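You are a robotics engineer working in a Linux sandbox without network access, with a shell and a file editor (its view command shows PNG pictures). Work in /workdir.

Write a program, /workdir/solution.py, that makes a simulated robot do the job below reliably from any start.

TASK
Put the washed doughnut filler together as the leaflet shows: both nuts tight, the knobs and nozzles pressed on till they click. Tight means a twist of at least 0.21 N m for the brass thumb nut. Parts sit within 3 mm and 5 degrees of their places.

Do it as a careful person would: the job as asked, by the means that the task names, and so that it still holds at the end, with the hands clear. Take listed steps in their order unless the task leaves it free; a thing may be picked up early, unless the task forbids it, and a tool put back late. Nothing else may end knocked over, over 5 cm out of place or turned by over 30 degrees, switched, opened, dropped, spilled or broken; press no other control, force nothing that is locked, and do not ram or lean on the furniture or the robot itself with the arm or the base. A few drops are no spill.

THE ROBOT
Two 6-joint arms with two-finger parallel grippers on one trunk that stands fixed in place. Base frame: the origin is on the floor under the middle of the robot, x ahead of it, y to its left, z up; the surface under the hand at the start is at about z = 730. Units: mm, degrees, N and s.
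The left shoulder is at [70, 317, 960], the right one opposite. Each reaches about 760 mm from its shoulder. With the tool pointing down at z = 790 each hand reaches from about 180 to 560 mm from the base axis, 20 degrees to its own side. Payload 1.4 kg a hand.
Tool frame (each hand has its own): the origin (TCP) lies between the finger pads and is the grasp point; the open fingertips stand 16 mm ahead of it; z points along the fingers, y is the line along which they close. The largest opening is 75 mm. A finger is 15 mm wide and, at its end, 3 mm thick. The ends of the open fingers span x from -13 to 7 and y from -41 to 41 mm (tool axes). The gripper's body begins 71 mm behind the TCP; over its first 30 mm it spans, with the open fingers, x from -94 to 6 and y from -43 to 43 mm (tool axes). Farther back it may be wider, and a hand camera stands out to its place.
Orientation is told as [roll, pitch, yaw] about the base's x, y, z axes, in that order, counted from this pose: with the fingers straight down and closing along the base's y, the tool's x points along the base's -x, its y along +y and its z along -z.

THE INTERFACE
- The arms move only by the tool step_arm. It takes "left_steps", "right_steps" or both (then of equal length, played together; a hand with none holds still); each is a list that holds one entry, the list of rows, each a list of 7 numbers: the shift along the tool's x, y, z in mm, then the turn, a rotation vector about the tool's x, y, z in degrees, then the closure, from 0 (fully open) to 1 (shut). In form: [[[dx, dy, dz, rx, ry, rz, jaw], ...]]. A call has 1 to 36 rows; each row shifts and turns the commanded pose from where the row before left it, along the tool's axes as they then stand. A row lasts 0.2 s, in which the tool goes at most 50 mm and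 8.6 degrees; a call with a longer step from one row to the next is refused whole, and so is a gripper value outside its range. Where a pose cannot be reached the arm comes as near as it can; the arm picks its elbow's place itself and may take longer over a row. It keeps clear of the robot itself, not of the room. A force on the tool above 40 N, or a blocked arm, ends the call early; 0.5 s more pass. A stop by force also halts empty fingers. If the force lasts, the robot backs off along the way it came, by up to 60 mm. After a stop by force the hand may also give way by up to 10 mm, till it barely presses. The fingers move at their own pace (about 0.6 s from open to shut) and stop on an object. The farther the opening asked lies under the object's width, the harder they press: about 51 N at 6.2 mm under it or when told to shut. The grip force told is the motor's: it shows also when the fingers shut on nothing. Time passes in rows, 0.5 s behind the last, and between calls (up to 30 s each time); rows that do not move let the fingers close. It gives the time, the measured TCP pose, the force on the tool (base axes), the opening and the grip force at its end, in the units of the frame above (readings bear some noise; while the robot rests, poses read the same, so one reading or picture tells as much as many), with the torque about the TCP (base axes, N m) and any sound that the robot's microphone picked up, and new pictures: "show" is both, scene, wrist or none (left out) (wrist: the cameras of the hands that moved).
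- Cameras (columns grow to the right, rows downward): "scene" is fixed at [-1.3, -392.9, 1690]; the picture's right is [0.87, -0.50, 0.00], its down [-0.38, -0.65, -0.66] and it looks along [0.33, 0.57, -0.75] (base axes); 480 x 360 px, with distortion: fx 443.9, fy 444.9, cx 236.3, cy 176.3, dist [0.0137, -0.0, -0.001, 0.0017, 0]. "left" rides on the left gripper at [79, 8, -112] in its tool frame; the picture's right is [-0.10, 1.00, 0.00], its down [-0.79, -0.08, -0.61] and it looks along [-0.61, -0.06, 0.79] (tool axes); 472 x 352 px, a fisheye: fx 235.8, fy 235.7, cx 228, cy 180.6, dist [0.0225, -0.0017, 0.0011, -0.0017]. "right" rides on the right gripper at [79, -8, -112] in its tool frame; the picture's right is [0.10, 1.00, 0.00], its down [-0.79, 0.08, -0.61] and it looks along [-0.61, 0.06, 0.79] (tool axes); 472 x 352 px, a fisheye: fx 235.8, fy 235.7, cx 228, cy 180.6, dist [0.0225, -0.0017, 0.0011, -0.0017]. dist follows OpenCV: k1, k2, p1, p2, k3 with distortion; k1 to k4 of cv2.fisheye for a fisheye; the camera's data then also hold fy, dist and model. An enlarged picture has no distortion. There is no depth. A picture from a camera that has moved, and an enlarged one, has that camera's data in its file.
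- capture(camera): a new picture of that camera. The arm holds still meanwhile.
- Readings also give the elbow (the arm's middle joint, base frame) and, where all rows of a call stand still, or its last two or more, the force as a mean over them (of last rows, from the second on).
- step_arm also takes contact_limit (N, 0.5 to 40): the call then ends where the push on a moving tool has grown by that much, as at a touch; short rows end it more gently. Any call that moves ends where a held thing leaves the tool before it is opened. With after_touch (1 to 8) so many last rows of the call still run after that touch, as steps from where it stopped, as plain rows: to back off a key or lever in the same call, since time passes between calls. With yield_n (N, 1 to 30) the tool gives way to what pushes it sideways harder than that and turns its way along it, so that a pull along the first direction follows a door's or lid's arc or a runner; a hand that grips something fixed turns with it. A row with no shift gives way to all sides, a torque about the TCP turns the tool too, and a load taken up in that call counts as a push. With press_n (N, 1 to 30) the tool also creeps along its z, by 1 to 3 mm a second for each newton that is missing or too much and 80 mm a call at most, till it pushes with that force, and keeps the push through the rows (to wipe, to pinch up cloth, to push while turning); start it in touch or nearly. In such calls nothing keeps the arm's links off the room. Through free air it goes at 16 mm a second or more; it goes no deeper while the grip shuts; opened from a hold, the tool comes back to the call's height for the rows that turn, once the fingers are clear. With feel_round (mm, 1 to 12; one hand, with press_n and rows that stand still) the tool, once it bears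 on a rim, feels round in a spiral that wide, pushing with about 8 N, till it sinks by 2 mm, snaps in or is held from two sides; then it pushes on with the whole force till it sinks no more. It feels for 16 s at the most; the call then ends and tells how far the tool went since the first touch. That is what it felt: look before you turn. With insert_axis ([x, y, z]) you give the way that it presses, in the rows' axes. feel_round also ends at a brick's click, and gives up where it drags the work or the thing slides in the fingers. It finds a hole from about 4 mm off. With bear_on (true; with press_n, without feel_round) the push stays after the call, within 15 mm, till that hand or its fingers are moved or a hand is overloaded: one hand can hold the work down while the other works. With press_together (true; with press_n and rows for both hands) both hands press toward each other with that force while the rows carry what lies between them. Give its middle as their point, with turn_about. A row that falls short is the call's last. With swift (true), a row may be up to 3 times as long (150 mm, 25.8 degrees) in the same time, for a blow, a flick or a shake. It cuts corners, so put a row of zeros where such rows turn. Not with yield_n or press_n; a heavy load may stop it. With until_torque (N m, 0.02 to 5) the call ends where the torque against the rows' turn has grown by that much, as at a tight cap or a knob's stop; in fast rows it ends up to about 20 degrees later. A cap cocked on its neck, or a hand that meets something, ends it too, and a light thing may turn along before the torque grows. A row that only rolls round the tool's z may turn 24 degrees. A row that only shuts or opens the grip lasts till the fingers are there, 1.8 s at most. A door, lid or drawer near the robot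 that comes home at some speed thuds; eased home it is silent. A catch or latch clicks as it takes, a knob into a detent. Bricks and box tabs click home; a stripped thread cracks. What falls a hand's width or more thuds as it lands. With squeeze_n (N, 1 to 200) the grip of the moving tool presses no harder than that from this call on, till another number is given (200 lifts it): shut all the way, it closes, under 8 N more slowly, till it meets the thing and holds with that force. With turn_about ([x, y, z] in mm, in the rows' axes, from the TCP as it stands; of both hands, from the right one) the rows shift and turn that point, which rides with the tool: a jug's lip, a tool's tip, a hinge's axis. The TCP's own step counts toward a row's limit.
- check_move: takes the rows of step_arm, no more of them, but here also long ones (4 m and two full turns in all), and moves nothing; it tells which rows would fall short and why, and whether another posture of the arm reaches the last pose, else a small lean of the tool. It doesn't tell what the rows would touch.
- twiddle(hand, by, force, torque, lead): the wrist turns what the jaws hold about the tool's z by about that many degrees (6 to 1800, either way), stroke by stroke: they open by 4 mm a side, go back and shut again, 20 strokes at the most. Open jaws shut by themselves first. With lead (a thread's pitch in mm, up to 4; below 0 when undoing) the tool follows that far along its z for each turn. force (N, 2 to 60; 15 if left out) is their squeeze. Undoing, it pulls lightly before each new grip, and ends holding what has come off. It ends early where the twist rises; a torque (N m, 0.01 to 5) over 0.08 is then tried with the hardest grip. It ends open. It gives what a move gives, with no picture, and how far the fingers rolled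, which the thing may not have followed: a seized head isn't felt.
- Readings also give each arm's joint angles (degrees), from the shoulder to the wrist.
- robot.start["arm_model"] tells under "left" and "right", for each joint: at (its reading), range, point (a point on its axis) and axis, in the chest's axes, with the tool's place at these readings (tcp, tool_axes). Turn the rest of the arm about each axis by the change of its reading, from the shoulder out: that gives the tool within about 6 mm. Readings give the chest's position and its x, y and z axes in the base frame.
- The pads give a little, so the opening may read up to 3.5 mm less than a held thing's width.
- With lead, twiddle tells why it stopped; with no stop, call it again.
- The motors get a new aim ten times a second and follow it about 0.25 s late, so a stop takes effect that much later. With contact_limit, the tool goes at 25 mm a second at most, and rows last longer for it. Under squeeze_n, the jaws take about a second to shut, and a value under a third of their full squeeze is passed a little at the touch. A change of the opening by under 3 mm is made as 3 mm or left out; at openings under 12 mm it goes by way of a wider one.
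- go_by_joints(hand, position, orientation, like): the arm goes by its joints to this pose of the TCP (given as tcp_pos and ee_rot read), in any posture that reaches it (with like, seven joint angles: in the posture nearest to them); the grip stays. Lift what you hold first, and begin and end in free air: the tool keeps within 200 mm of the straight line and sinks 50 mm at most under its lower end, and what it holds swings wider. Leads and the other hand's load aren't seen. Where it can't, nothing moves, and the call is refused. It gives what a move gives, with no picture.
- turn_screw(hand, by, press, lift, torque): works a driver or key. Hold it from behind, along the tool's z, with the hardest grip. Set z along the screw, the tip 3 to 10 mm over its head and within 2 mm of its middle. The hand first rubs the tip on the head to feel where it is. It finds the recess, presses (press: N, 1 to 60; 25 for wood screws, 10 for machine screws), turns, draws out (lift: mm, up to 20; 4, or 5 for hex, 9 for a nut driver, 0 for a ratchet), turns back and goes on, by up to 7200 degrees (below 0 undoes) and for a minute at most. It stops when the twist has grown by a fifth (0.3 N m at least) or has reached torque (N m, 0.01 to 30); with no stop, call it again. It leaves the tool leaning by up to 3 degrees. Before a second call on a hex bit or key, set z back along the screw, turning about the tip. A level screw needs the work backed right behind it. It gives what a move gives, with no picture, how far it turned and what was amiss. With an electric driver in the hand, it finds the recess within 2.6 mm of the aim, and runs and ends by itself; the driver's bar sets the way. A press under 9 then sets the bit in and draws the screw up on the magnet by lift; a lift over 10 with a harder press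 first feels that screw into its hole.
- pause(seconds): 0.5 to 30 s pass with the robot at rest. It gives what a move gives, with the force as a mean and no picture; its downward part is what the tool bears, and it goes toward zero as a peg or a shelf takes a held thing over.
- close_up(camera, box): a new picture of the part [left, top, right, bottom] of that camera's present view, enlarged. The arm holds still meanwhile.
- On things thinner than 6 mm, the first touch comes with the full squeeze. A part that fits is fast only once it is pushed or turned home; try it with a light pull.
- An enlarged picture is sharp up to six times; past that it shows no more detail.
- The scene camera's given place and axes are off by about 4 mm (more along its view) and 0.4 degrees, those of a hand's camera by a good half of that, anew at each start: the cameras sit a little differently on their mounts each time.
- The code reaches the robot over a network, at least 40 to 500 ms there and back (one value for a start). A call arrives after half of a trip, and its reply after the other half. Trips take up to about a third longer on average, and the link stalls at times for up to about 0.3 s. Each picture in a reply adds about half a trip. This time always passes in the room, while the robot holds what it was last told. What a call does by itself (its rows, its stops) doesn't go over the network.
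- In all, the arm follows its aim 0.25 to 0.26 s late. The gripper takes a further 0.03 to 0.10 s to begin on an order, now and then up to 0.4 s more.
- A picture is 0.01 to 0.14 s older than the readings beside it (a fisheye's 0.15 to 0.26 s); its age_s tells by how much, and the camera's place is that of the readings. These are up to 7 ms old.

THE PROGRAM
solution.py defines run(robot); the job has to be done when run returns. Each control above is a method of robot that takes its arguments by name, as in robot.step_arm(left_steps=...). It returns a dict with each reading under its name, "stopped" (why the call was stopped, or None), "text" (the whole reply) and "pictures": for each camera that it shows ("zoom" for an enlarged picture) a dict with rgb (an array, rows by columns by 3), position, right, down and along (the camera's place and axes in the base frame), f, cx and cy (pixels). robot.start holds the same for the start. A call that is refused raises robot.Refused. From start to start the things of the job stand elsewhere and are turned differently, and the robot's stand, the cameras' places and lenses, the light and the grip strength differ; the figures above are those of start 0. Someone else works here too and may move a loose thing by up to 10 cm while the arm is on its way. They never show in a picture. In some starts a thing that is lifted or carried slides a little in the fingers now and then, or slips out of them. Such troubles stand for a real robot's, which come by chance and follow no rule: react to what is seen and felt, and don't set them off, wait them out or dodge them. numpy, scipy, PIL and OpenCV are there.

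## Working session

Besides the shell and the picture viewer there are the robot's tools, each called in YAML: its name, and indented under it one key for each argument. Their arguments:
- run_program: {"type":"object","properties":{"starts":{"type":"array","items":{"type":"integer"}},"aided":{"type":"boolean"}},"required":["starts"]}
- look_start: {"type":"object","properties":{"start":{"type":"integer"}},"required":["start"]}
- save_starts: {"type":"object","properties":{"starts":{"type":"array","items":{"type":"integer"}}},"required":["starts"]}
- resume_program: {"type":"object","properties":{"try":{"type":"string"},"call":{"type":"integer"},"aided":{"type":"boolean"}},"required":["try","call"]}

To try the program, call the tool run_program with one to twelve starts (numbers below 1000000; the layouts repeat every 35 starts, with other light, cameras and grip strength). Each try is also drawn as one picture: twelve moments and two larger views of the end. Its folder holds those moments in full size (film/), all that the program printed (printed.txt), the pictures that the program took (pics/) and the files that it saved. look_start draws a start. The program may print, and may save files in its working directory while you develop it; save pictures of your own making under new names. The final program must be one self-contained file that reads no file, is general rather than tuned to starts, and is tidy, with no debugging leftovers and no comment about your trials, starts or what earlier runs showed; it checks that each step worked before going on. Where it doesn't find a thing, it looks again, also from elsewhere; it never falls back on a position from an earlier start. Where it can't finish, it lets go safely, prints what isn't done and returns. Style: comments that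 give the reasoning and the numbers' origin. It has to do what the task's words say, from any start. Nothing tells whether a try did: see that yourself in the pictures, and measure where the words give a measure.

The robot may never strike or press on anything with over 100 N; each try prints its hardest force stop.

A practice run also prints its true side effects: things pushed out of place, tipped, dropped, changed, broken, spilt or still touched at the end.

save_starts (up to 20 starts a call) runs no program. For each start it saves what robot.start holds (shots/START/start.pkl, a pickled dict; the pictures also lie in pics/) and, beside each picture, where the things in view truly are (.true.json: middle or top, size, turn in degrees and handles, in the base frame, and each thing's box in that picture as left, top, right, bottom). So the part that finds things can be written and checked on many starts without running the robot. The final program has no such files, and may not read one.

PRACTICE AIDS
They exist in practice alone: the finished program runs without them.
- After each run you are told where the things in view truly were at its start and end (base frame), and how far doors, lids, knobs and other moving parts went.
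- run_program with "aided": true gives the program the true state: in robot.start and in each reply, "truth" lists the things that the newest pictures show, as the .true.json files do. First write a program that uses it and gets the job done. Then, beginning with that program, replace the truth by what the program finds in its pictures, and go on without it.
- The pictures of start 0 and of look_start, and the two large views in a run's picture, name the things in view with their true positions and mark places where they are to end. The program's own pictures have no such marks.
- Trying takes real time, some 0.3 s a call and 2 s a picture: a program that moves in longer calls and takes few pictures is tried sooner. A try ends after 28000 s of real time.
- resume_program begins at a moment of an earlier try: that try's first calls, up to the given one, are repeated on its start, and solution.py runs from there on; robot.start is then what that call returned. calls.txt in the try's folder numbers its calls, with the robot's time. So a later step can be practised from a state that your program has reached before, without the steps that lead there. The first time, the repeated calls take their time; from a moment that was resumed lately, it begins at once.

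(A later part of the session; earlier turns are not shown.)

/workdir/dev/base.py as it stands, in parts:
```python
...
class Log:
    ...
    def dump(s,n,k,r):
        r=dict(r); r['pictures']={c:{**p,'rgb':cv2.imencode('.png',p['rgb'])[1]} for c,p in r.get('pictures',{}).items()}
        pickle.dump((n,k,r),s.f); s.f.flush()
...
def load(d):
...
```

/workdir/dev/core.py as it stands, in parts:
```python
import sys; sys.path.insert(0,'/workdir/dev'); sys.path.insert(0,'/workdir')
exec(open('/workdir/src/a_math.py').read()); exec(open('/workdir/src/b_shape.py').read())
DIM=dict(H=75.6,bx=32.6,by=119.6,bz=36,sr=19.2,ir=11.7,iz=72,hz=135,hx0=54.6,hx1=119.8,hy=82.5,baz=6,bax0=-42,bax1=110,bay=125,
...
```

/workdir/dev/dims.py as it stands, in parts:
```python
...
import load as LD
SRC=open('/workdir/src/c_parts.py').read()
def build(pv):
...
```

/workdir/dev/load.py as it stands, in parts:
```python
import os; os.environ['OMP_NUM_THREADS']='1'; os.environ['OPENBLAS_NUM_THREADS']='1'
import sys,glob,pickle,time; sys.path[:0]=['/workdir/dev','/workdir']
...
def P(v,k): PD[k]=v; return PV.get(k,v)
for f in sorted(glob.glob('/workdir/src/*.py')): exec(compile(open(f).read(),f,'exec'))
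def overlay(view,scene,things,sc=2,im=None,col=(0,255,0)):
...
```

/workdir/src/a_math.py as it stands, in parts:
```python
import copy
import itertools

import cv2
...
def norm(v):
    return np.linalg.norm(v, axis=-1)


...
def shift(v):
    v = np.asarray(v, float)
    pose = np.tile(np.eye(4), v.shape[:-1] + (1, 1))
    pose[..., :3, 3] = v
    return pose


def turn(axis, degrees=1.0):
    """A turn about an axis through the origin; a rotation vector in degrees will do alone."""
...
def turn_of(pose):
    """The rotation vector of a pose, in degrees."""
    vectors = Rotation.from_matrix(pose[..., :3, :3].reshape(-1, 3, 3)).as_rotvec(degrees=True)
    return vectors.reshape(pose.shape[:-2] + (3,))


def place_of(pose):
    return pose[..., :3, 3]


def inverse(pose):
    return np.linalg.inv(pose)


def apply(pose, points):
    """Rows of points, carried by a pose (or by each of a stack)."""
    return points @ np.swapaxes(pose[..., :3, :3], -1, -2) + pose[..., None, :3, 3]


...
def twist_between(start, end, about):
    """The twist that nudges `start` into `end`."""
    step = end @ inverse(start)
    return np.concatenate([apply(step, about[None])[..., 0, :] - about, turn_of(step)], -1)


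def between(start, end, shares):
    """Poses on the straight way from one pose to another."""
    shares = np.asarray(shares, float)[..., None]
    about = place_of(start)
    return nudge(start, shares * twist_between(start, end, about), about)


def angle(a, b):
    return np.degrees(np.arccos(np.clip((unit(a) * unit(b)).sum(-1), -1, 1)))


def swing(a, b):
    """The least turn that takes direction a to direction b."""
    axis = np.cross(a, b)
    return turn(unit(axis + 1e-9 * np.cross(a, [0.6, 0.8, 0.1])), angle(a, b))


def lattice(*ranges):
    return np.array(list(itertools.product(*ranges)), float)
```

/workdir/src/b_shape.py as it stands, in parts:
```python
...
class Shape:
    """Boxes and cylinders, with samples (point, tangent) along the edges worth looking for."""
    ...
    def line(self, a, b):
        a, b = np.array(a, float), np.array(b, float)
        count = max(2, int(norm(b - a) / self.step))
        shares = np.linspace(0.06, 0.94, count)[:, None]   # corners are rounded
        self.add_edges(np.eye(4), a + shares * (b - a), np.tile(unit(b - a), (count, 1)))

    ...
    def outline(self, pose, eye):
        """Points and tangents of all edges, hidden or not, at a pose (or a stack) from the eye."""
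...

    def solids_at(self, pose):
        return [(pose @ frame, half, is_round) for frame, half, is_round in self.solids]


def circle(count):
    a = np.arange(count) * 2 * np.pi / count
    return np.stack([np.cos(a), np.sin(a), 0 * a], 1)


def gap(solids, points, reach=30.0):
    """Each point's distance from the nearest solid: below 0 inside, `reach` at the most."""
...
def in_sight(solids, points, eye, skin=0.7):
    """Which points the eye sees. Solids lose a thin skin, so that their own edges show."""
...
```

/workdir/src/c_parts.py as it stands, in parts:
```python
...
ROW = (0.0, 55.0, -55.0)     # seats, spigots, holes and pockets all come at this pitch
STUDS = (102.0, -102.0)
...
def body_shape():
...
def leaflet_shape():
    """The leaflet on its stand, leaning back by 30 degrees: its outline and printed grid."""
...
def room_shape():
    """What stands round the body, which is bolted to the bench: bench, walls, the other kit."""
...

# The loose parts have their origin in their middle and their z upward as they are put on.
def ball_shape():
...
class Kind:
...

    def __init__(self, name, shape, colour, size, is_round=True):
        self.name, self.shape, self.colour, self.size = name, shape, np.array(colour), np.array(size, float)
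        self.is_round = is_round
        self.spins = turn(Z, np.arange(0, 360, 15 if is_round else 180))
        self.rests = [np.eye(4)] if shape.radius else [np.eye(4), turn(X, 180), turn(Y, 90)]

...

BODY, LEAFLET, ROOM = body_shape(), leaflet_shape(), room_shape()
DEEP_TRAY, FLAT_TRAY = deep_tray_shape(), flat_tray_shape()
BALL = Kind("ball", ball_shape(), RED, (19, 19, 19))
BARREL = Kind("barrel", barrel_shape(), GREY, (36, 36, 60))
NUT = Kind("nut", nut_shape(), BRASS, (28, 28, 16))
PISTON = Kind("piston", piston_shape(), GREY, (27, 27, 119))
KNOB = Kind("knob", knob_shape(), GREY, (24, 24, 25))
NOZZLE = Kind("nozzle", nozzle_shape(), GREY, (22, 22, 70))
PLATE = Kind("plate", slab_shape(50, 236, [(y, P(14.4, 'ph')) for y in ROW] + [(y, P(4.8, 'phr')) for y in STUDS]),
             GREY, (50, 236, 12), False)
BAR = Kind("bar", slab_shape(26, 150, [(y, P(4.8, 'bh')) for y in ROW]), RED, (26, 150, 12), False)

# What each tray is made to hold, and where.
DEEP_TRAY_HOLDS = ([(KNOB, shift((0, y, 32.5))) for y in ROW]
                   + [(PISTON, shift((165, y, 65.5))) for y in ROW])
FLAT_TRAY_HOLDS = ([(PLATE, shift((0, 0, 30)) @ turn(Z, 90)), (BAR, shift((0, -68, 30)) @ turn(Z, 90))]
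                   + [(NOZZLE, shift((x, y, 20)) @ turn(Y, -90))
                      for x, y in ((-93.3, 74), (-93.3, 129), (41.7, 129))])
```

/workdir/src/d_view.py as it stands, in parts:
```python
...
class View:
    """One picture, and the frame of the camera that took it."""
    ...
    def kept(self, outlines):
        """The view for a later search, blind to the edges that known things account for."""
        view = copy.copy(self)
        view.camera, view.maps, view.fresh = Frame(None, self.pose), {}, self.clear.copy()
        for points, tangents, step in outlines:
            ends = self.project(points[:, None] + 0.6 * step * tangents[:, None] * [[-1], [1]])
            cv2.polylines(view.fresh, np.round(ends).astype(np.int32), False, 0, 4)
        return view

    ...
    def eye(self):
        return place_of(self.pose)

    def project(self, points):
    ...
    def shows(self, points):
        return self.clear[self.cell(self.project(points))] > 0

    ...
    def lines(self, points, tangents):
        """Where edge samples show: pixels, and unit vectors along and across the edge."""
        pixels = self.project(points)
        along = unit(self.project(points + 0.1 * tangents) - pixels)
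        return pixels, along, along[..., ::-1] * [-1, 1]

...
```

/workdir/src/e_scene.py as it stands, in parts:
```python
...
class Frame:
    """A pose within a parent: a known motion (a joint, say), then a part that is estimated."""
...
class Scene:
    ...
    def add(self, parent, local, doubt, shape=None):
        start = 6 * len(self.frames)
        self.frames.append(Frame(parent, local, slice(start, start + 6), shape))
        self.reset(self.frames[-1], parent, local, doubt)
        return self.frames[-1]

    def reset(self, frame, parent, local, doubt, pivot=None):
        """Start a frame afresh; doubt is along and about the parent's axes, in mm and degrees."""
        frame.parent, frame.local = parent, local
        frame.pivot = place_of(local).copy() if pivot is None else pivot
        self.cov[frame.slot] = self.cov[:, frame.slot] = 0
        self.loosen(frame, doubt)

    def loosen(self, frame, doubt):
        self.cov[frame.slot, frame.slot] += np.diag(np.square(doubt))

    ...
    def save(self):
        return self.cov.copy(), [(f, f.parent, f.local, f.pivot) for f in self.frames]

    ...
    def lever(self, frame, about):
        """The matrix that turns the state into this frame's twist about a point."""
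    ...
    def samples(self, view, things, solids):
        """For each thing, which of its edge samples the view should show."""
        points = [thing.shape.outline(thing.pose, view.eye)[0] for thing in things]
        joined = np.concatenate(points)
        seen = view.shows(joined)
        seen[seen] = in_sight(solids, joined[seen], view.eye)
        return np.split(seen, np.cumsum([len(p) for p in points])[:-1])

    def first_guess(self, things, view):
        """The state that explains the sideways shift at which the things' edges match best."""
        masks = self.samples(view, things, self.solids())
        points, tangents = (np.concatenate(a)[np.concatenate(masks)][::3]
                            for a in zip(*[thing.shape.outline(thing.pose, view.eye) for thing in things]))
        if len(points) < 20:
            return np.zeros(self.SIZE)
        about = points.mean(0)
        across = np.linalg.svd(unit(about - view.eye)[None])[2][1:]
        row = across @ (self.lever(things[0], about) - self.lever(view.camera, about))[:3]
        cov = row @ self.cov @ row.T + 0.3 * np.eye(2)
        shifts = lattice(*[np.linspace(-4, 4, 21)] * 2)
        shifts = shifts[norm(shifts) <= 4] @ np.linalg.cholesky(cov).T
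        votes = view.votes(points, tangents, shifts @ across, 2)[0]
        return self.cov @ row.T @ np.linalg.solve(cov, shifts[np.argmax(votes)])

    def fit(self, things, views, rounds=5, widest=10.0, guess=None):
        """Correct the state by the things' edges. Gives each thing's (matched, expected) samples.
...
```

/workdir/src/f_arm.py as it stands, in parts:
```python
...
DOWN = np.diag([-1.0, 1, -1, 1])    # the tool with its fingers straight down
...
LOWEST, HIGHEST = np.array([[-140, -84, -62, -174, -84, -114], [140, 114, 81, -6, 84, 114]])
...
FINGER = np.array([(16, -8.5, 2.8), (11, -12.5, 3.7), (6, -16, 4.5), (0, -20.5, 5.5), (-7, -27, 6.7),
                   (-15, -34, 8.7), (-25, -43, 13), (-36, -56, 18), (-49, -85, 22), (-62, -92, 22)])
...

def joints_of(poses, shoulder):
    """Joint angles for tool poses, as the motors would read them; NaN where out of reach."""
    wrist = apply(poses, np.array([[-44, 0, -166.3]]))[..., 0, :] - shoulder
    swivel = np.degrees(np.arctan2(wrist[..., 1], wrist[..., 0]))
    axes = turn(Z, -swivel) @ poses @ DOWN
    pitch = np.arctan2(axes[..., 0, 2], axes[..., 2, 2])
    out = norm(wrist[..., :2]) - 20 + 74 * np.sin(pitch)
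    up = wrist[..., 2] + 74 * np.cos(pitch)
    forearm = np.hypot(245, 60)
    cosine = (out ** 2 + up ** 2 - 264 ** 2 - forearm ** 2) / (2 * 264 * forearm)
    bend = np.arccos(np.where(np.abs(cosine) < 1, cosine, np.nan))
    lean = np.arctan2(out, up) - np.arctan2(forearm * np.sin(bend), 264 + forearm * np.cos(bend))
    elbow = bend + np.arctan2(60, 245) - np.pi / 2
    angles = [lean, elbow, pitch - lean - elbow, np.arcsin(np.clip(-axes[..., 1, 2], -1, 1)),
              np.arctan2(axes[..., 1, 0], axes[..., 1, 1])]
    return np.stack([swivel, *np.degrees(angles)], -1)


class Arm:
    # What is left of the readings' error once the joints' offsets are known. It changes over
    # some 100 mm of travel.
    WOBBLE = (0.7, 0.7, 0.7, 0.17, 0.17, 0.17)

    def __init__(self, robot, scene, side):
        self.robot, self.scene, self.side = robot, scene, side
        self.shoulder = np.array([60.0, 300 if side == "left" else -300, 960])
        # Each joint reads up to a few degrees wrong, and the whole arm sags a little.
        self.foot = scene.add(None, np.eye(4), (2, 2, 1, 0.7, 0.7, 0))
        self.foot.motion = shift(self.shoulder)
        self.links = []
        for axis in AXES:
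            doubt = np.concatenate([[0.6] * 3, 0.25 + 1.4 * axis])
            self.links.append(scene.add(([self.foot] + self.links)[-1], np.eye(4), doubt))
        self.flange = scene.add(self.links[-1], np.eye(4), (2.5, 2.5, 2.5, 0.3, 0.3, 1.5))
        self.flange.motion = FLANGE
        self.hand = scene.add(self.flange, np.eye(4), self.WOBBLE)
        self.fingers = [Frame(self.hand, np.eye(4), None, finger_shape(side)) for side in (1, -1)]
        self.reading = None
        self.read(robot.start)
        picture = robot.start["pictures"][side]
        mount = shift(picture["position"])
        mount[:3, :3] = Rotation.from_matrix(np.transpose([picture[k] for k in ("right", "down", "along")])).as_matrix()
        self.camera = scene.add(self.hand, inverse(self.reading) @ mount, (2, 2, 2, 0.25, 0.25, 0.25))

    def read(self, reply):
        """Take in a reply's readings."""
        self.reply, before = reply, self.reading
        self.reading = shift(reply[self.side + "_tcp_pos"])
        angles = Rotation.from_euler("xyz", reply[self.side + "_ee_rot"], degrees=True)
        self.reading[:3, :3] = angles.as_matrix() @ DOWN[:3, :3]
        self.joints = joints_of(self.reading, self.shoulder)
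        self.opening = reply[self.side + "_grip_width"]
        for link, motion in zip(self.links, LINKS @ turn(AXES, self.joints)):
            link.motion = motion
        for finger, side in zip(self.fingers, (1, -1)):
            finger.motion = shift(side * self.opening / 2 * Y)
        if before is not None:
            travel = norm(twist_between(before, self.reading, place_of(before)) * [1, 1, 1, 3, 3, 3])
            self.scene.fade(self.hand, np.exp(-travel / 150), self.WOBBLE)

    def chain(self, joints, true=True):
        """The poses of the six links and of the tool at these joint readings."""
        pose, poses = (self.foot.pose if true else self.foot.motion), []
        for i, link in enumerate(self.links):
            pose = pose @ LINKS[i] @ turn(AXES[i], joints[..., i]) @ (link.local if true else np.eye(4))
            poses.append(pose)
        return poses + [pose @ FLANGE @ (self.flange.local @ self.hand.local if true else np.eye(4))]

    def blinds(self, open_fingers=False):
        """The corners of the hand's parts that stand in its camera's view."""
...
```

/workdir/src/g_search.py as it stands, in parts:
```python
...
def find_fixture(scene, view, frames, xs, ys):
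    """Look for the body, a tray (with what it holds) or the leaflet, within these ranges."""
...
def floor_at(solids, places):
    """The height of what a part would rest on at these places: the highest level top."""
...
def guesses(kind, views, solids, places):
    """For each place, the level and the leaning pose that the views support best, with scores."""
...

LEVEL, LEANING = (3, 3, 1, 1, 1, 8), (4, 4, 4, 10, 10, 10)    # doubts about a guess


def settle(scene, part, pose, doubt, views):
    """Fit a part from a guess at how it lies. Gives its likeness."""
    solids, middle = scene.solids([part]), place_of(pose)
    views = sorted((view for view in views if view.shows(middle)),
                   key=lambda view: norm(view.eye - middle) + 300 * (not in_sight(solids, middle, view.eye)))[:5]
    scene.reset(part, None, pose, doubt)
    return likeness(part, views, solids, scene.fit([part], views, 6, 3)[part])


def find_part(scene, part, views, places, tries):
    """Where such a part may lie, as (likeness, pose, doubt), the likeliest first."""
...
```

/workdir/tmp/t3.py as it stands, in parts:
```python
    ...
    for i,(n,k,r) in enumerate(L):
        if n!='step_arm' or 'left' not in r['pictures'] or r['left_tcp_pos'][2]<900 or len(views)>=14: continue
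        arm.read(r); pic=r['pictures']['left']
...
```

```bash
cd /workdir; python - <<'E'
import re
p='src/f_arm.py'; s=open(p).read()
s=s.replace('''def joints_of(poses, shoulder):''','''def hand_spheres():
    """Spheres (x, y, z, radius) that cover the hand, each with the side to which it opens."""
    rows = []
    for z in (14.6, 10.5, 6, 1, -5, -12, -21, -32, -44, -57):
        far, thick = (np.interp(-z, -FINGER[:, 0], FINGER[:, i]) for i in (1, 2))
        r = thick / 2
        rows += [(x, side * r, z, r, side) for side in (1, -1)
                 for x in np.linspace(far + r, 5 - r, 3 if z > 0 else 4)]
    # Farther from the fingertips the pose is less sure, so these are 3 mm larger than the parts.
    rows += [(x, side * 24, -74, 3, side) for x in (-94, -44, 6) for side in (1, -1)]      # carriers
    rows += [(*corner, 3, 0) for corner in lattice((-94, 6), (-43, 43), (-71, -101))]      # palm
    rows += [(*middle, 23, 0) for middle in lattice((-75, -44, -13), (-24, 24), [-89])]
    rows += [(-44, 0, -125, 34, 0), (-44, 0, -166, 37, 0), (-85, 0, -120, 22, 0)]          # motors
    rows += [(79, 0, -112, 24, 0), (48, 0, -112, 14, 0), (20, 0, -112, 14, 0)]             # camera
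    return np.array(rows)


HAND = hand_spheres()
FOREARM = np.array([(x, 0, 60.0) for x in (65, 125, 185, 245)])


def joints_of(poses, shoulder):''')
s=s.replace('''class Arm:
''','''def leeway(joints):
    """How far the joint nearest to its limit is from it; below 0 where out of reach."""
    return np.nan_to_num(np.minimum(joints - LOWEST, HIGHEST - joints).min(-1), nan=-90)


class Mishap(Exception):
    """A step did not go as meant."""


class Arm:
''')
s=s.replace('''        self.reading = None
''','''        self.reading, self.jaw, self.load = None, 0.0, None
''')
s=s.rstrip('\n')+'''

    def readings_for(self, poses):
        """The joint readings at which the tool truly has these poses."""
        joints = joints_of(poses, self.shoulder)
        for _ in range(2):
            joints = np.where(np.isnan(joints).any(-1, keepdims=True), (LOWEST + HIGHEST) / 2, joints)
            miss = inverse(self.chain(joints)[-1]) @ self.chain(joints, False)[-1]
            joints = joints_of(poses @ miss, self.shoulder)
        return joints

    def gaps(self, joints, opening, solids, loaded=False):
        """How far each sphere of the arm, and each point of its load, is from the solids."""
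        links = self.chain(joints)
        hand = HAND[:, :3] + np.multiply.outer(np.divide(opening, 2), HAND[:, 4:] * Y)
        points, radii = [apply(links[-1], hand), apply(links[2], FOREARM)], [HAND[:, 3], [45] * len(FOREARM)]
        if loaded and self.load:
            points.append(apply(links[-1] @ self.load.local, self.load.shape.hull))
            radii.append([2] * len(self.load.shape.hull))
        return np.concatenate([gap(solids, p, max(r) + 20) - r for p, r in zip(points, radii)], -1)

    def call(self, control, **arguments):
        reply = getattr(self.robot, control)(**arguments)
        self.read(reply)
        return reply

    def play(self, readings, **options):
        """Run through poses, as they should read, one row each."""
        steps = inverse(np.array([self.reading, *readings[:-1]])) @ readings
        rows = np.column_stack([place_of(steps), turn_of(steps), [self.jaw] * len(steps)])
        for first in range(0, len(rows), 36):
            reply = self.call("step_arm", **{self.side + "_steps": [rows[first:first + 36].tolist()]}, **options)
            if self.load and self.opening < self.load.width - 6:
                raise Mishap(f"the {self.load.kind.name} slipped out of the fingers")
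            if reply["stopped"] and not options:
                raise Mishap(reply["stopped"])
        return reply

    def hold_still(self, rows, **options):
        return self.play([self.reading] * rows, **options)

    def grip(self, opening):
        self.jaw = float(np.clip(1 - opening / 75, 0, 1))
        return self.hold_still(1)

    def follow(self, corners, pace):
        """Go through joint readings at `pace` mm a row, setting off and stopping gently."""
        joints = np.vstack([np.linspace(a, b, 40) for a, b in zip([self.joints, *corners], corners)])
        poses = self.chain(joints, False)[-1]
        steps = inverse(poses[:-1]) @ poses[1:]
        # A degree counts as 5 mm, which keeps a row under its limits of 50 mm and 8.6 degrees.
        way = np.cumsum([0, *np.maximum(norm(place_of(steps)), 5 * norm(turn_of(steps)))])
        count = int(way[-1] / pace) + 3
        speeds = np.minimum(np.minimum(np.arange(count), np.arange(count)[::-1]) + 1, 3) if way[-1] > 3 else np.ones(1)
        marks = way[-1] * np.cumsum(speeds) / speeds.sum()
        self.play(self.chain(np.transpose([np.interp(marks, way, q) for q in joints.T]), False)[-1])

    def glide(self, target, pace=12):
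        """Go straight to a pose near by."""
        joints = self.readings_for(between(self.hand.pose, target, np.linspace(0.25, 1, 4)))
        if leeway(joints).min() < -4:
            raise Mishap("a pose is out of reach")
        self.follow(joints, pace)

    def settle(self, target, within):
        """Glide to a pose, then make up for what the joints' friction has held back."""
        for _ in range(6):
            miss = twist_between(self.hand.pose, target, place_of(target))
            if norm(miss[:3]) < within and norm(miss[3:]) < within:
                return
            self.glide(target)

    def travel(self, target):
        """Go to a pose by the shortest of many ways that keeps clear of all that is known."""
        start, end = self.joints, self.readings_for(target)
        solids, opening = self.scene.solids([self.load]), max(self.opening, 75 * (1 - self.jaw))
        if leeway(end) < -4:
            raise Mishap("a pose is out of reach")
        # Leaning the shoulder back lifts the hand, and bending the elbow draws it in.
        lifts = np.array([(0, -lean, bend, lean - bend, 0, 0) for lean, bend in
                          ((0, 0), (6, 0), (13, 0), (21, 0), (30, 0), (18, 12), (30, 15), (42, 20), (12, 15))])
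        routes = [np.array([start, *np.clip([start + a, end + b], LOWEST - 2, HIGHEST + 2), end])
                  for a in lifts for b in lifts]
        lengths = np.array([norm(np.diff(route, axis=0) * [6, 7, 6, 3, 3, 1.5]).sum() for route in routes])
        ends = self.gaps(np.array([start, end]), opening, solids, True).clip(max=18)
        best = np.inf, None
        for i in np.argsort(lengths):
            if lengths[i] > best[0]:
                break
            legs = [np.linspace(a, b, 2 + int(np.abs(b - a).max() / 2)) for a, b in zip(routes[i], routes[i][1:])]
            joints = np.vstack(legs)
            # Each sphere should keep 18 mm off, or at least as far as it is at the nearer end.
            from_ends = [norm(joints - q)[:, None] for q in (start, end)]
            wanted = np.minimum(18, np.minimum(ends[0] + from_ends[0], ends[1] + from_ends[1]))
            gaps = self.gaps(joints, opening, solids, True)
            cost = lengths[i] + 3 * ((wanted - gaps).clip(0).max(1) ** 2).sum()
            if cost < best[0] and (gaps > np.minimum(3, ends.min(0) - 1)).all():
                best = cost, routes[i]
        if best[1] is None:
            raise Mishap("there is no clear way")
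        self.follow(best[1][1:], 28 if self.load else 38)


'''
open(p,'w').write(s)

p='src/b_shape.py'; s=open(p).read()
s=s.replace('''    def solids_at(self, pose):''','''    @functools.cached_property
    def hull(self):
        """Points all over the surface, some 12 mm apart."""
        points = []
        for frame, half, is_round in self.solids:
            xs, ys, zs = (np.linspace(-h, h, 2 + int(h / 7)) for h in half)
            section = half[0] * circle(8) if is_round else lattice(xs, ys, [0])
            points += [apply(frame, section + z * Z) for z in zs]
        return np.concatenate(points)

    def solids_at(self, pose):''')
open(p,'w').write(s)
p='src/a_math.py'; s=open(p).read()
s=s.replace('import copy\n','import copy\nimport functools\n'); open(p,'w').write(s)
E
cat > src/h_grasp.py <<'E'
# ---------------------------------------------------------------------------------------------
# Grasps. A part is taken with a grasp that also suits the place it goes to; if there is none,
# it is first put down somewhere else, or another way up, by either arm.
# ---------------------------------------------------------------------------------------------
BACK_OFF = 45.0   # the hand comes and goes along its fingers by this much


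class Grasp:
    """The tool's pose in a part's frame, the width that it spans, and how far it opens for it."""

    def __init__(self, pose, width, opening, cost):
        self.pose, self.width, self.opening, self.cost = pose, width, opening, cost


@functools.cache
def grasps_of(kind):
    """The fingers close across the part's axis at one of its holds, pitched in 10 degree steps."""
    # Where on the pads the part is pinched (x, z), and the cost: the tips are for parts that lie low.
    pinches = [(-3, 8, 0), (-1, 11.5, 0.4)] + [(0, 9.5, 0)] * (kind is NUT)
    pitches = [0] if kind is BALL else range(-170, 190, 10) if kind.is_round else range(-50, 60, 10)
    frames = [(shift(z * Z) @ turn(Z, 0 if kind.is_round else 90) @ turn(Y, pitch), kind.size[0], cost)
              for z, cost in kind.holds for pitch in pitches]
    if kind in (BARREL, NUT):   # end to end, for one that lies far away
        frames.append((turn(X, 90), kind.size[2], 2))
    grasps = [Grasp(frame @ DOWN @ shift((-x, 0, -z)), width, min(75, width + play), cost + tips + tight)
              for frame, width, cost in frames for x, z, tips in pinches for play, tight in ((15, 0), (8, 1.5))]
    palm = HAND[HAND[:, 4] == 0]
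    return [g for g in grasps if (gap(kind.shape.solids, apply(g.pose, palm[:, :3]), 50) > palm[:, 3]).all()]


def efforts(arm, kind, pose, way_out, solids, allowed=None):
    """What each grasp costs on a part at this pose, which comes free by the shift `way_out`.

    A part looks the same in all its spins, so the best one counts; its tool pose is given too.
    """
    grasps = grasps_of(kind)
    tools = pose @ kind.spins @ np.array([grasp.pose for grasp in grasps])[:, None]
    costs = 3 * (1 + tools[..., 2, 2])    # the fingers had best point down
    costs[(costs > 3.3) | (leeway(joints_of(tools, arm.shoulder)) < -4)] = np.inf
    if allowed is not None:
        costs[~allowed] = np.inf
    openings = np.array([grasp.opening for grasp in grasps])
    for lift, back in (0, 0), (1, 0), (0, 1), (0.4, 0), (0, 0.4):
        alive = np.nonzero(np.isfinite(costs))
        if not len(alive[0]):
            break
        stations = shift(lift * way_out) @ tools[alive] @ shift(-back * BACK_OFF * Z)
        joints = arm.readings_for(stations)
        spare, gaps = leeway(joints), arm.gaps(np.nan_to_num(joints), openings[alive[0]], solids)
        cost = ((7 - gaps).clip(0) ** 2).sum(1) / 120 + (15 - spare).clip(0) ** 2 / 200
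        if back == 1:   # from here the camera has to see the part
            cost += 3 * ~in_sight(solids, place_of(stations @ arm.camera.local), place_of(pose))
        costs[alive] += np.where((spare < 0) | (gaps.min(1) < 0.8), np.inf, cost)
    return costs.min(1), tools[np.arange(len(grasps)), costs.argmin(1)]


E
python - <<'E'
p='/workdir/src/c_parts.py'; s=open(p).read()
s=s.replace('''    def __init__(self, name, shape, colour, size, is_round=True):
        self.name, self.shape, self.colour, self.size = name, shape, np.array(colour), np.array(size, float)
        self.is_round = is_round
        self.spins = turn(Z, np.arange(0, 360, 15 if is_round else 180))
''','''    def __init__(self, name, shape, colour, size, holds, is_round=True):
        self.name, self.shape, self.colour, self.size = name, shape, np.array(colour), np.array(size, float)
        self.holds, self.is_round = holds, is_round     # holds: (z, cost) of where it may be gripped
        self.spins = turn(Z, np.arange(0, 360, 15 if is_round else 180))
        if shape.radius:
            self.spins = (self.spins[:, None] @ turn(Y, np.arange(-50, 51, 10))).reshape(-1, 4, 4)
''')
s=s.replace('RED, (19, 19, 19))','RED, (19, 19, 19), [(0, 0)])')
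s=s.replace('GREY, (36, 36, 60))','GREY, (36, 36, 60), [(16, 0), (0, 0.3)])')
s=s.replace('BRASS, (28, 28, 16))','BRASS, (28, 28, 16), [(2.5, 0)])')
s=s.replace('GREY, (27, 27, 119))','GREY, (27, 27, 119), [(24, 0), (0, 1)])')
s=s.replace('GREY, (24, 24, 25))','GREY, (24, 24, 25), [(3, 0)])')
s=s.replace('GREY, (22, 22, 70))','GREY, (22, 22, 70), [(-22, 0)])')
s=s.replace('GREY, (50, 236, 12), False)','GREY, (50, 236, 12), [(0, 0)], False)')
s=s.replace('RED, (26, 150, 12), False)','RED, (26, 150, 12), [(0, 0)], False)')
open(p,'w').write(s)
E
cd /workdir; python - <<'E'
import sys; sys.path.insert(0,'dev')
from load import *
print(len(HAND))
for k in (BALL,BARREL,NUT,PISTON,KNOB,NOZZLE,PLATE,BAR): print(k.name,len(grasps_of(k)),len(k.spins),len(k.shape.hull))
E
```

```text
98
ball 4 264 16
barrel 292 24 48
nut 222 24 32
piston 278 24 88
knob 144 24 56
nozzle 144 24 72
plate 36 2 180
bar 44 2 72
```

```bash
cd /workdir; cat > src/i_bench.py <<'E'
# ---------------------------------------------------------------------------------------------
# Looking round the bench
# ---------------------------------------------------------------------------------------------
def tool_at(arm, azimuth, radius, height, tilt, yaw=0.0):
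    """A pose told round the arm's shoulder: tilt leans the fingertips away from it."""
    place = shift(np.stack(np.broadcast_arrays(radius, 0, height), -1))
    return shift(arm.shoulder * [1, 1, 0]) @ turn(Z, azimuth) @ place @ turn(Y, -tilt) @ turn(Z, yaw) @ DOWN


class Bench:
    """What is known of the bench, and the ways of finding out more."""

    def __init__(self, robot):
        self.scene = scene = Scene()
        self.left, self.right = (Arm(robot, scene, side) for side in ("left", "right"))
        scene.things.append(Frame(None, np.eye(4), None, TRUNK))
        self.body, self.deep_tray, self.flat_tray, self.leaflet, self.room = (
            scene.add(None, np.eye(4), [0] * 6, shape) for shape in (BODY, DEEP_TRAY, FLAT_TRAY, LEAFLET, ROOM))
        self.parts = [self.new_part(kind) for kind in [BALL] * 3 + [NUT] * 2 + [BARREL] * 3]
        for tray, holds in (self.deep_tray, DEEP_TRAY_HOLDS), (self.flat_tray, FLAT_TRAY_HOLDS):
            self.parts += [self.new_part(kind, tray, local) for kind, local in holds]
        self.views = []

    def new_part(self, kind, parent=None, local=np.eye(4)):
        part = self.scene.add(parent, local, SEATED, kind.shape)
        part.kind = kind
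        return part

    def picture(self, arm, points=None):
        """A view from the arm's camera: the whole of it, or enlarged round these points."""
        if points is None:
            picture = arm.robot.capture(camera=arm.side)["pictures"][arm.side]
        else:
            arm.lens.pose = arm.camera.pose
            pixels = arm.lens.project(points)
            half = np.clip(np.ptp(pixels, axis=0).max() / 2 + 15, 50, 150)
            middle = np.clip((pixels.min(0) + pixels.max(0)) / 2, half + 1, [471 - half, 351 - half])
            box = [int(v) for v in (*(middle - half), *(middle + half))]
            picture = arm.robot.close_up(camera=arm.side, box=box)["pictures"]["zoom"]
        if arm.white is None:   # the first picture, over the bench, shows how the camera sits on the hand
            view = View(picture, arm.camera, arm.blinds(True))
            self.scene.fit(arm.fingers, [view], 8, 10, self.scene.first_guess(arm.fingers, view))
            arm.white = view.white
        return View(picture, arm.camera, arm.blinds(), arm.white)

    def look(self, arm, points=None, without=()):
        """Take a picture and correct the scene by it. Gives the view."""
        scene, view = self.scene, self.picture(arm, points)
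        things = [thing for thing in scene.things if thing is not self.leaflet and thing not in without]
        before = scene.save()
        guess = scene.first_guess([thing for thing in things if thing is not arm.load], view) if points is None else None
        matched, expected = sum(scene.fit(things, [view], 6, 4 if points is None else 7, guess).values())
        note("look", arm, view, things, matched, expected)
        if matched < 0.25 * expected:   # a true match finds half of the edges or more
            scene.restore(before)
            view.pose = arm.camera.pose
        return view

    def keep(self, view):
        """Keep a view for searching."""
        self.views.append(self.scene.kept(view, self.scene.things))

    def find_fixtures(self):
        """Look down from high up, to the front and then to either side, till all four are found."""
        wanted = [(self.body, (280, 540), (120, 380)), (self.deep_tray, (180, 480), (400, 640)),
                  (self.flat_tray, (240, 560), (-200, 80))]
        arm, views = self.left, []
        for azimuth, radius, tilt in ((0, 320, 0), (30, 320, 0), (0, 380, 20), (-30, 320, 0), (-15, 280, 0),
                                      (15, 280, 0), (40, 340, 10), (-40, 360, 10)):
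            arm.follow([joints_of(tool_at(arm, azimuth, radius, 990, tilt), arm.shoulder)], 38)
            view = self.look(arm)
            for fixture, xs, ys in wanted:
                frames = [fixture] + [part for part in self.parts if part.parent is fixture]
                if fixture not in self.scene.things:
                    find_fixture(self.scene, view, frames, xs, ys)
            if self.body in self.scene.things and self.room not in self.scene.things:
                self.scene.reset(self.room, self.body, np.eye(4), (5, 1, 0.3, 0, 0, 0.7))
                self.scene.reset(self.leaflet, self.body, shift(230 * X), (15, 10, 0, 0, 0, 3))
                self.scene.things.append(self.room)
            if self.room in self.scene.things and tilt:
                x, y, _ = apply(self.body.pose, 230 * X[None])[0]
                find_fixture(self.scene, view, [self.leaflet], (x - 60, x + 60), (y - 48, y + 49))
            views.append(view.kept([]))
            if all(thing in self.scene.things for thing in (self.body, self.deep_tray, self.flat_tray, self.leaflet)):
                self.views = [self.scene.kept(view, self.scene.things) for view in views[1:]]
                return
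        raise Mishap("the filler, its trays or its leaflet are not to be seen")

    def vantages(self, arm):
        """Tool poses to look from, well clear of what is known and above anything that is not."""
        poses = tool_at(arm, *lattice(range(-60, 81, 14), (220, 300, 370, 440), (860, 920, 980),
                                      (-12, 8, 28), (-75, 0, 75)).T)
        joints = arm.readings_for(poses)
        clear = arm.gaps(np.nan_to_num(joints), 75, self.scene.solids()).min(1) > 19
        return poses[clear & (leeway(joints) > 3)]

    def sights(self, arm, cameras, points):
        """How well each camera pose shows each point: 1 from 250 mm, less from farther off."""
        solids = self.scene.solids([part for part in self.parts if part.kind is BALL])
        merit = np.zeros((len(cameras), len(points)))
        for row, arm.lens.pose in zip(merit, cameras):
            row[:] = arm.lens.shows(points) * (250 / norm(points - arm.lens.eye).clip(250)) ** 2
        if len(points) < len(cameras):
            return merit * np.transpose([in_sight(solids, place_of(cameras), point) for point in points])
        return merit * [in_sight(solids, points, place_of(camera)) for camera in cameras]

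    def places(self, step, middle=None, radius=np.inf):
        """A lattice of places on the bench, as far as the arms reach."""
        places = apply(self.body.pose, lattice(np.arange(-220, 290, step), np.arange(-440, 520, step), [0]))
        return places if middle is None else places[norm((places - middle)[:, :2]) < radius]

    def scan(self, places, most):
        """Take the views that add most to what the kept ones show of these places."""
        arm, solids = self.left, self.scene.solids()
        points = np.column_stack([places[:, :2], floor_at(solids, places) + 12])
        points = points[gap(solids, points, 12) > 8]
        poses = self.vantages(arm)
        poses = poses[np.random.default_rng(len(self.views)).permutation(len(poses))[:200]]
        merits = self.sights(arm, poses @ arm.camera.local, points).clip(max=0.6)
        need = 1.2 - self.sights(arm, np.reshape([view.pose for view in self.views], (-1, 4, 4)), points).clip(max=0.6).sum(0)
        chosen = []
        while len(chosen) < most:
            gains = (merits * need.clip(0) ** 2).sum(1)
            gains[chosen] = 0
            if gains.max() < 0.003 * len(points):
                break
            chosen.append(np.argmax(gains))
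            need -= merits[chosen[-1]]
        note("scan", len(points), len(chosen), (need > 0.6).mean(), (need > 1.1).mean())
        joints = list(arm.readings_for(poses[chosen])) if chosen else []
        while joints:
            nearest = joints.pop(np.argmin(norm((joints - arm.joints) * [2, 2, 2, 1, 1, 0.7])))
            arm.travel(arm.chain(nearest)[-1])
            self.keep(self.look(arm))

    def inspect(self, part, guesses):
        """Go close, and keep the guess (pose, doubt) that an enlarged view bears out, if any."""
        scene, middle = self.scene, place_of(guesses[0][0])
        arm = self.left
        poses = self.vantages(arm)
        cameras = poses @ arm.camera.local
        around = middle + 0.5 * part.kind.size.min() * np.array([X, -X, Y, -Y, Z])
        slant = angle(place_of(cameras) - middle, Z)
        merit = self.sights(arm, cameras, around).mean(1) * np.exp(-((slant - 35) / 50) ** 2)
        merit *= np.exp(-(angle(cameras[:, :3, 2], middle - place_of(cameras)) / 60) ** 2)
        arm.travel(poses[np.argmax(merit - norm(place_of(poses) - place_of(arm.hand.pose)) / 3000)])
        wide = self.look(arm)
        close = self.picture(arm, middle + 0.6 * part.kind.size.max() * np.vstack([np.eye(3), -np.eye(3)]))
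        views = [scene.kept(view, scene.things) for view in (wide, close)]
        results = []
        for pose, doubt in guesses:
            settle(scene, part, pose, doubt, self.views[-12:] + views[:1])
            likeness = settle(scene, part, part.pose, doubt, views[1:], 6)
            results.append((likeness * (1 if doubt is LEVEL else 0.85), part.pose, doubt))
        likeness, pose, doubt = max(results, key=lambda result: result[0])
        note("inspect", part, [r[0] for r in results], pose, views[1])
        self.views.append(views[0])
        scene.reset(part, None, pose, doubt)
        return likeness > 0.3

    def search(self, parts, places):
        """Search the kept views for these parts, all of one kind, and inspect what turns up."""
        scene = self.scene
        found = find_part(scene, parts[0], self.views, places, len(parts) + 4)
        for _ in range(len(parts) + 3):
            if not parts or not found or found[0][0] < 0.15:
                break
            near = [norm(place_of(pose) - place_of(found[0][1])) < 0.8 * parts[0].kind.size.min() for _, pose, _ in found]
            if self.inspect(parts[0], [item[1:] for item, is_near in zip(found, near) if is_near][:4]):
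                scene.things.append(parts.pop(0))
                self.views = [scene.kept(view, scene.things[-1:]) for view in self.views]
            found = [item for item, is_near in zip(found, near) if not is_near]

    def lost(self, kind):
        return [part for part in self.parts if part.kind is kind and part not in self.scene.things]

    def find_parts(self, middle=None, radius=np.inf):
        """Look for all parts whose place is not known."""
        self.scan(self.places(25, middle, radius), 12)
        for kind in KINDS:
            if self.lost(kind):
                self.search(self.lost(kind), self.places(4, middle, radius))


E
python - <<'E'
p='/workdir/src/c_parts.py'; s=open(p).read()
s=s.replace('''# The loose parts have''','''def trunk_shape():
    shape = Shape()
    shape.box((-150, 120), (-150, 150), (500, 1200))
    return shape


# The loose parts have''')
s=s.replace("BODY, LEAFLET, ROOM = body_shape(), leaflet_shape(), room_shape()","BODY, LEAFLET, ROOM, TRUNK = body_shape(), leaflet_shape(), room_shape(), trunk_shape()")
s=s.replace("\n# What each tray is made","KINDS = [BALL, NUT, BAR, PLATE, PISTON, NOZZLE, KNOB, BARREL]    # the easiest to see come first\n\n# What each tray is made")
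open(p,'w').write(s)
p='/workdir/src/g_search.py'; s=open(p).read()
s=s.replace('''LEVEL, LEANING = (3, 3, 1, 1, 1, 8), (4, 4, 4, 10, 10, 10)    # doubts about a guess''','''# Doubts about a part: in a holder, lying level somewhere, or leaning on something.
SEATED, LEVEL, LEANING = (0.7, 0.7, 0.3, 0.5, 0.5, 0.5), (3, 3, 1, 1, 1, 8), (4, 4, 4, 10, 10, 10)''')
s=s.replace('def settle(scene, part, pose, doubt, views):','def settle(scene, part, pose, doubt, views, widest=3):')
s=s.replace('scene.fit([part], views, 6, 3)[part]','scene.fit([part], views, 6, widest)[part]')
open(p,'w').write(s)
p='/workdir/src/d_view.py'; s=open(p).read()
s=s.replace('view.camera, view.maps, view.fresh = Frame(None, self.pose), {}, self.clear.copy()','view.camera, view.maps, view.fresh = Frame(None, self.pose), {}, self.fresh.copy()')
open(p,'w').write(s)
p='/workdir/src/f_arm.py'; s=open(p).read()
s=s.replace('''(2, 2, 2, 0.25, 0.25, 0.25))
''','''(2, 2, 2, 0.25, 0.25, 0.25))
        self.lens = View(picture, self.camera, self.blinds())    # to tell what a pose would show
        self.white = None
''')
open(p,'w').write(s)
p='/workdir/src/e_scene.py'; s=open(p).read()
s=s.replace('''        masks = self.samples(view, things, self.solids())
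        points, tangents = (np.concatenate(a)[np.concatenate(masks)][::3]''','''        masks = self.samples(view, things, self.solids())
        points, tangents = (np.concatenate(a)[np.concatenate(masks)][::3]''')
s=s.replace("row = across @ (self.lever(things[0], about)","row = across @ (self.lever(things[np.argmax([m.sum() for m in masks])], about)")
open(p,'w').write(s)
E
cat > src/j_job.py <<'E'
# ---------------------------------------------------------------------------------------------
# The job
# ---------------------------------------------------------------------------------------------
class Seat:
    """Where a part goes on the body, how deep it goes in, and how hard it is pressed there."""

    def __init__(self, kind, local, depth, force):
        self.kind, self.local, self.depth, self.force = kind, local, depth, force
        self.part = None


def seats():
    """The leaflet's steps, in its order. Heights are those of the parts' middles."""
    def row(kind, ys, z, depth, force):
        return [Seat(kind, shift((0, y, z)), depth, force) for y in ys]
    return (row(BALL, ROW, 82, 8, 0) + row(BARREL, ROW, 101, 5, 5) + row(PLATE, [0], 137, 21, 6)
            + row(NUT, STUDS, 151, 9, 4) + row(PISTON, ROW, 133.5, 69, 20) + row(BAR, [0], 176, 24, 6)
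            + row(KNOB, ROW, 194.5, 12, 25)
            + [Seat(NOZZLE, shift((-72, y, 50.6)) @ turn(Y, -90), 16, 25) for y in ROW])


class Job(Bench):
    def __init__(self, robot):
        super().__init__(robot)
        self.seats = seats()

    def park(self, arm):
        side = np.sign(arm.shoulder[1])
        arm.follow([joints_of(tool_at(arm, 25 * side, 260, 1000, 0), arm.shoulder)], 38)

    def prepare(self):
        self.park(self.right)
        self.find_fixtures()
        self.find_parts()

    def pick_efforts(self, arm, part, allowed=None):
        return efforts(arm, part.kind, part.pose, 35 * Z, self.scene.solids([part]), allowed)

    def seat_efforts(self, part, seat, allowed=None):
        goal = self.body.pose @ seat.local
        return efforts(self.left, part.kind, goal, (seat.depth + 12) * goal[:3, 2], self.scene.solids([part]), allowed)

    def aim(self, arm, goal):
        """The tool pose that brings the held part to a pose, by the least turn."""
        part = arm.load
        pose = part.pose
        if part.kind is BALL:
            wanted = pose.copy()
        elif part.kind.is_round:
            wanted = swing(pose[:3, 2], goal[:3, 2]) @ pose
        else:
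            wanted = min(goal @ part.kind.spins, key=lambda spun: norm(turn_of(inverse(spun) @ pose)))
        wanted[:3, 3] = place_of(goal)
        return wanted @ inverse(part.local)

    def pick(self, arm, part, grasp, tool):
        scene = self.scene
        relative = shift(-place_of(part.pose)) @ tool
        arm.grip(grasp.opening)
        arm.travel(tool @ shift(-BACK_OFF * Z))
        scene.loosen(part, (1.5, 1.5, 0.3, 0.3, 0.3, 2))
        self.look(arm)
        self.look(arm, apply(part.pose, part.shape.hull))
        spins = part.pose @ part.kind.spins @ grasp.pose
        tool = spins[np.argmin(norm(turn_of(inverse(spins) @ tool)))]
        note("pick", part, tool)
        arm.settle(tool @ shift(-25 * Z), 1.5)
        arm.settle(tool, 0.8)
        arm.grip(0)
        note("gripped", arm.opening, grasp.width)
        if not -5 < arm.opening - grasp.width < 2.5:
            arm.grip(grasp.opening)
            raise Mishap(f"the fingers missed the {part.kind.name}")
        arm.load, part.width = part, arm.opening
        scene.reset(part, arm.hand, inverse(grasp.pose), IN_HAND)
        arm.glide(shift(35 * Z) @ arm.hand.pose)

    def put(self, part, seat, grasp):
        arm, scene = self.left, self.scene

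        def above(height):
            return self.body.pose @ seat.local @ shift(height * Z)

        def look_close():
            points = np.vstack([apply(part.pose, part.shape.hull), apply(above(seat.depth / 2), part.shape.hull)])
            self.look(arm, points)
            note("inhand", twist_between(inverse(grasp.pose), part.local, place_of(part.local)))

        allowed = np.array([g is grasp for g in grasps_of(part.kind)])
        costs, tools = self.seat_efforts(part, seat, allowed)
        arm.travel(shift((seat.depth + 12) * above(0)[:3, 2]) @ tools[allowed][0])
        self.look(arm)
        look_close()
        arm.settle(self.aim(arm, above(seat.depth + 4)), 0.6)
        look_close()
        arm.settle(self.aim(arm, above(seat.depth + 3)), 0.3)
        note("hover", twist_between(above(0), part.pose, place_of(above(0))))
        if seat.force:
            axis = -above(0)[:3, 2] @ arm.hand.pose[:3, :3]
            reply = arm.hold_still(10, press_n=seat.force, feel_round=3, insert_axis=axis.tolist())
            note("pressed", reply, twist_between(above(0), part.pose, place_of(above(0))))
        else:
            arm.settle(self.aim(arm, above(0)), 0.6)
        arm.load = None
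        scene.reset(part, self.body, inverse(self.body.pose) @ part.pose, (1, 1, 2, 2, 2, 1))
        arm.grip(grasp.opening)
        arm.glide(arm.hand.pose @ shift(-BACK_OFF * Z))
        if part.kind is BALL:
            scene.reset(part, self.body, shift(-20 * Z) @ seat.local, (1, 1, 3, 0, 0, 0))
        self.look(arm)
        self.look(arm, apply(part.pose, part.shape.hull))
        note("placed", twist_between(above(0), part.pose, place_of(above(0))))
        seat.part = part

    def fill(self, seat):
        placed = [other.part for other in self.seats]
        options = []
        for part in self.parts:
            if part.kind is seat.kind and part not in placed and part in self.scene.things:
                costs, tools = self.pick_efforts(self.left, part)
                costs += self.seat_efforts(part, seat, np.isfinite(costs))[0] + [g.cost for g in grasps_of(part.kind)]
                options.append((costs.min(), part, grasps_of(part.kind)[costs.argmin()], tools[costs.argmin()]))
        cost, part, grasp, tool = min(options, key=lambda option: option[0])
        note("plan", part, [o[0] for o in options], grasp.pose)
        if not np.isfinite(cost):
            raise Mishap("no grasp")
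        self.pick(self.left, part, grasp, tool)
        self.put(part, seat, grasp)


IN_HAND = (2, 0.3, 2, 0.5, 3, 0.5)
E
cat > dev/harness.py <<'E'
"""Runs the sources with logging and checkpoints; resumes from a checkpoint when the robot starts mid-way."""
import os; os.environ['OMP_NUM_THREADS']='1'; os.environ['OPENBLAS_NUM_THREADS']='1'
import sys,glob,pickle,time,traceback,json,shutil
import numpy as np, cv2
cv2.setNumThreads(1)
np.set_printoptions(precision=2,suppress=True,linewidth=200)
def P(v,k): return v
for f in sorted(glob.glob('/workdir/src/*.py')): exec(compile(open(f).read(),f,'exec'))
G=dict(globals())
IDS={id(v):('g',k) for k,v in G.items() if isinstance(v,(Shape,Kind)) or k in('LEVEL','LEANING','SEATED')}
for k,v in G.items():
    if isinstance(v,Kind): IDS[id(v.shape)]=('s',k)
S=type('S',(),dict(robot=None,job=None,n=0,f=None,pics=0,t=0))
class Pk(pickle.Pickler):
    def persistent_id(s,o):
        if isinstance(o,Rob): return ('r',0)
        if isinstance(o,Grasp):
            for k,v in G.items():
                if isinstance(v,Kind) and any(o is g for g in grasps_of(v)): return ('gr',(k,grasps_of(v).index(o)))
        return IDS.get(id(o))
class Up(pickle.Unpickler):
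    def persistent_load(s,p): return S.robot if p[0]=='r' else G[p[1]] if p[0]=='g' else grasps_of(G[p[1][0]])[p[1][1]] if p[0]=='gr' else G[p[1]].shape
class Rob:
    def __init__(s,r): s.r=r; s.start=r.start; s.Refused=r.Refused
    def __getattr__(s,n):
        def f(**k):
            r=getattr(s.r,n)(**k); S.n+=1; S.t=r.get('time_s',S.t)
            o={a:b for a,b in k.items() if not a.endswith('_steps') and a not in('camera','box')}
            if o or r.get('stopped'): log('  call',n,o,'STOP' if r.get('stopped') else '',r.get('stopped') or '',extra(r))
            elif 'sound' in r['text'] or 'microphone' in r['text']: log('  call',n,extra(r))
            return r
        return f
def extra(r):
    skip=('time_s','left_','right_','chest','left joints','right joints','stopped')
    h='left'
    return ' | '.join(l for l in r['text'].split('\n') if not l.startswith(skip))+(' F=%s T=%s w=%s'%(r.get(h+'_mean force',r.get(h+'_contact_force')),r.get(h+'_wrist_torque'),r.get(h+'_grip_width')) if 'time_s' in r else '')
def log(*a):
    if S.f: print('%4d %5.0f %4.0f'%(S.n,S.t,time.process_time()),*a,file=S.f,flush=True)
    else: print(*a)
def overlay(view,scene,things,sc=2,im=None,col=(0,255,0)):
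    if im is None:
        im=cv2.resize(view.image,None,fx=sc,fy=sc,interpolation=cv2.INTER_CUBIC); m=cv2.resize(view.clear,None,fx=sc,fy=sc,interpolation=0)==0; im[m]=im[m]*.8+[0,0,30]
    if not things: return im
    sol=scene.solids(things)+[s for t in things for s in t.shape.solids_at(t.pose)]
    for t,m in zip(things,scene.samples(view,things,sol)):
        if not m.any(): continue
        p,tg=(a[m] for a in t.shape.outline(t.pose,view.eye)); u,al,ac=view.lines(p,tg)
        for a,b in zip(u,al):
            q=(a+.5)*sc-.5; cv2.line(im,tuple(np.round((q-1.2*b)*16).astype(int)),tuple(np.round((q+1.2*b)*16).astype(int)),col,1,cv2.LINE_AA,4)
    return im
def fmt(x):
    if isinstance(x,Frame): return '%s%s'%(x.kind.name if hasattr(x,'kind') else 'frame',fmt(x.pose))
    if isinstance(x,np.ndarray) and x.shape==(4,4): return '(%.1f,%.1f,%.1f|z %.2f,%.2f,%.2f|x %.2f,%.2f,%.2f)'%(*place_of(x),*x[:3,2],*x[:3,0])
    if isinstance(x,(float,np.floating)): return '%.2f'%x
    if isinstance(x,(list,tuple)): return '['+' '.join(fmt(y) for y in x)+']'
    if isinstance(x,(dict,View)): return ''
    return str(x)
def snap(view,things,tag=''):
    if not S.f: return
    os.makedirs('ov',exist_ok=True)
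    cv2.imwrite('ov/%04d%s.jpg'%(S.n,tag),overlay(view,S.job.scene,things,1.5)[...,::-1],[1,88])
def note(what,*a):
    if what=='look':
        arm,view,things,m,e=a; snap(view,things); log('  look',arm.side[0],'f%d'%view.focal[0],'%.2f of %d'%(m/(e+1e-9),e)); return
    if what=='inspect':
        snap(a[-1],[Frame(None,a[2],None,a[0].shape)],'i'); log(what,a[0].kind.name,fmt(a[1]),fmt(a[2])); return
    if what=='view': snap(a[0],a[1],'v'); return
    log(what,*[fmt(x) for x in a])
def checkpoint(job,name):
    for v in job.views: v.maps={}
    views=job.views
    if name!='prepared': job.views=[]
    with open('ck_%s.pkl'%name,'wb') as f: Pk(f).dump((S.n,job))
    job.views=views
    r=job.left.reply
    json.dump([S.n,S.t,r['left_tcp_pos']],open('ck_%s.json'%name,'w'))
    log('CHECKPOINT',name,'call',S.n)
def restore(path):
    S.n,job=Up(open(path,'rb')).load(); S.job=job; return job
def run(robot,body):
    S.robot=robot=Rob(robot); S.f=open('dev.log','w'); job=None
    if robot.start.get('time_s',1)>0:
        want=json.load(open('/workdir/dev/resume.json')); start=os.getcwd().split('start')[-1].split('_')[0]
        job=restore(want[start]); log('resumed',want[start])
    try:
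        if job is None:
            job=S.job=Job(robot); job.prepare(); checkpoint(job,'prepared')
        body(job)
    except Exception:
        log(traceback.format_exc()); print(traceback.format_exc()[-400:])
E
cat > solution.py <<'E'
import sys; sys.path.insert(0,'/workdir/dev')
import harness as H
def body(job):
    for i,seat in enumerate(job.seats[:7]):
        if not seat.part:
            job.fill(seat); H.checkpoint(job,'s%02d'%i)
def run(robot): H.run(robot,body)
E
python - <<'E'
import sys; sys.path.insert(0,'/workdir/dev')
import harness as H, pickle, time
st=pickle.load(open('/workdir/shots/0/start.pkl','rb'))
class R: start=st
j=H.Job(R)
j.body.local=H.shift((400,250,730)); j.scene.things+=[j.body]
t=time.time(); v=j.vantages(j.left); print(len(v),time.time()-t)
t=time.time(); c=H.efforts(j.left,H.BARREL,H.shift((300,400,760)),35*H.Z,j.scene.solids()); print(H.np.isfinite(c[0]).sum(),c[0].min(),time.time()-t)
E
```

```text
764 0.0261228084564209
124 -6.661338147750939e-16 0.19806241989135742
```

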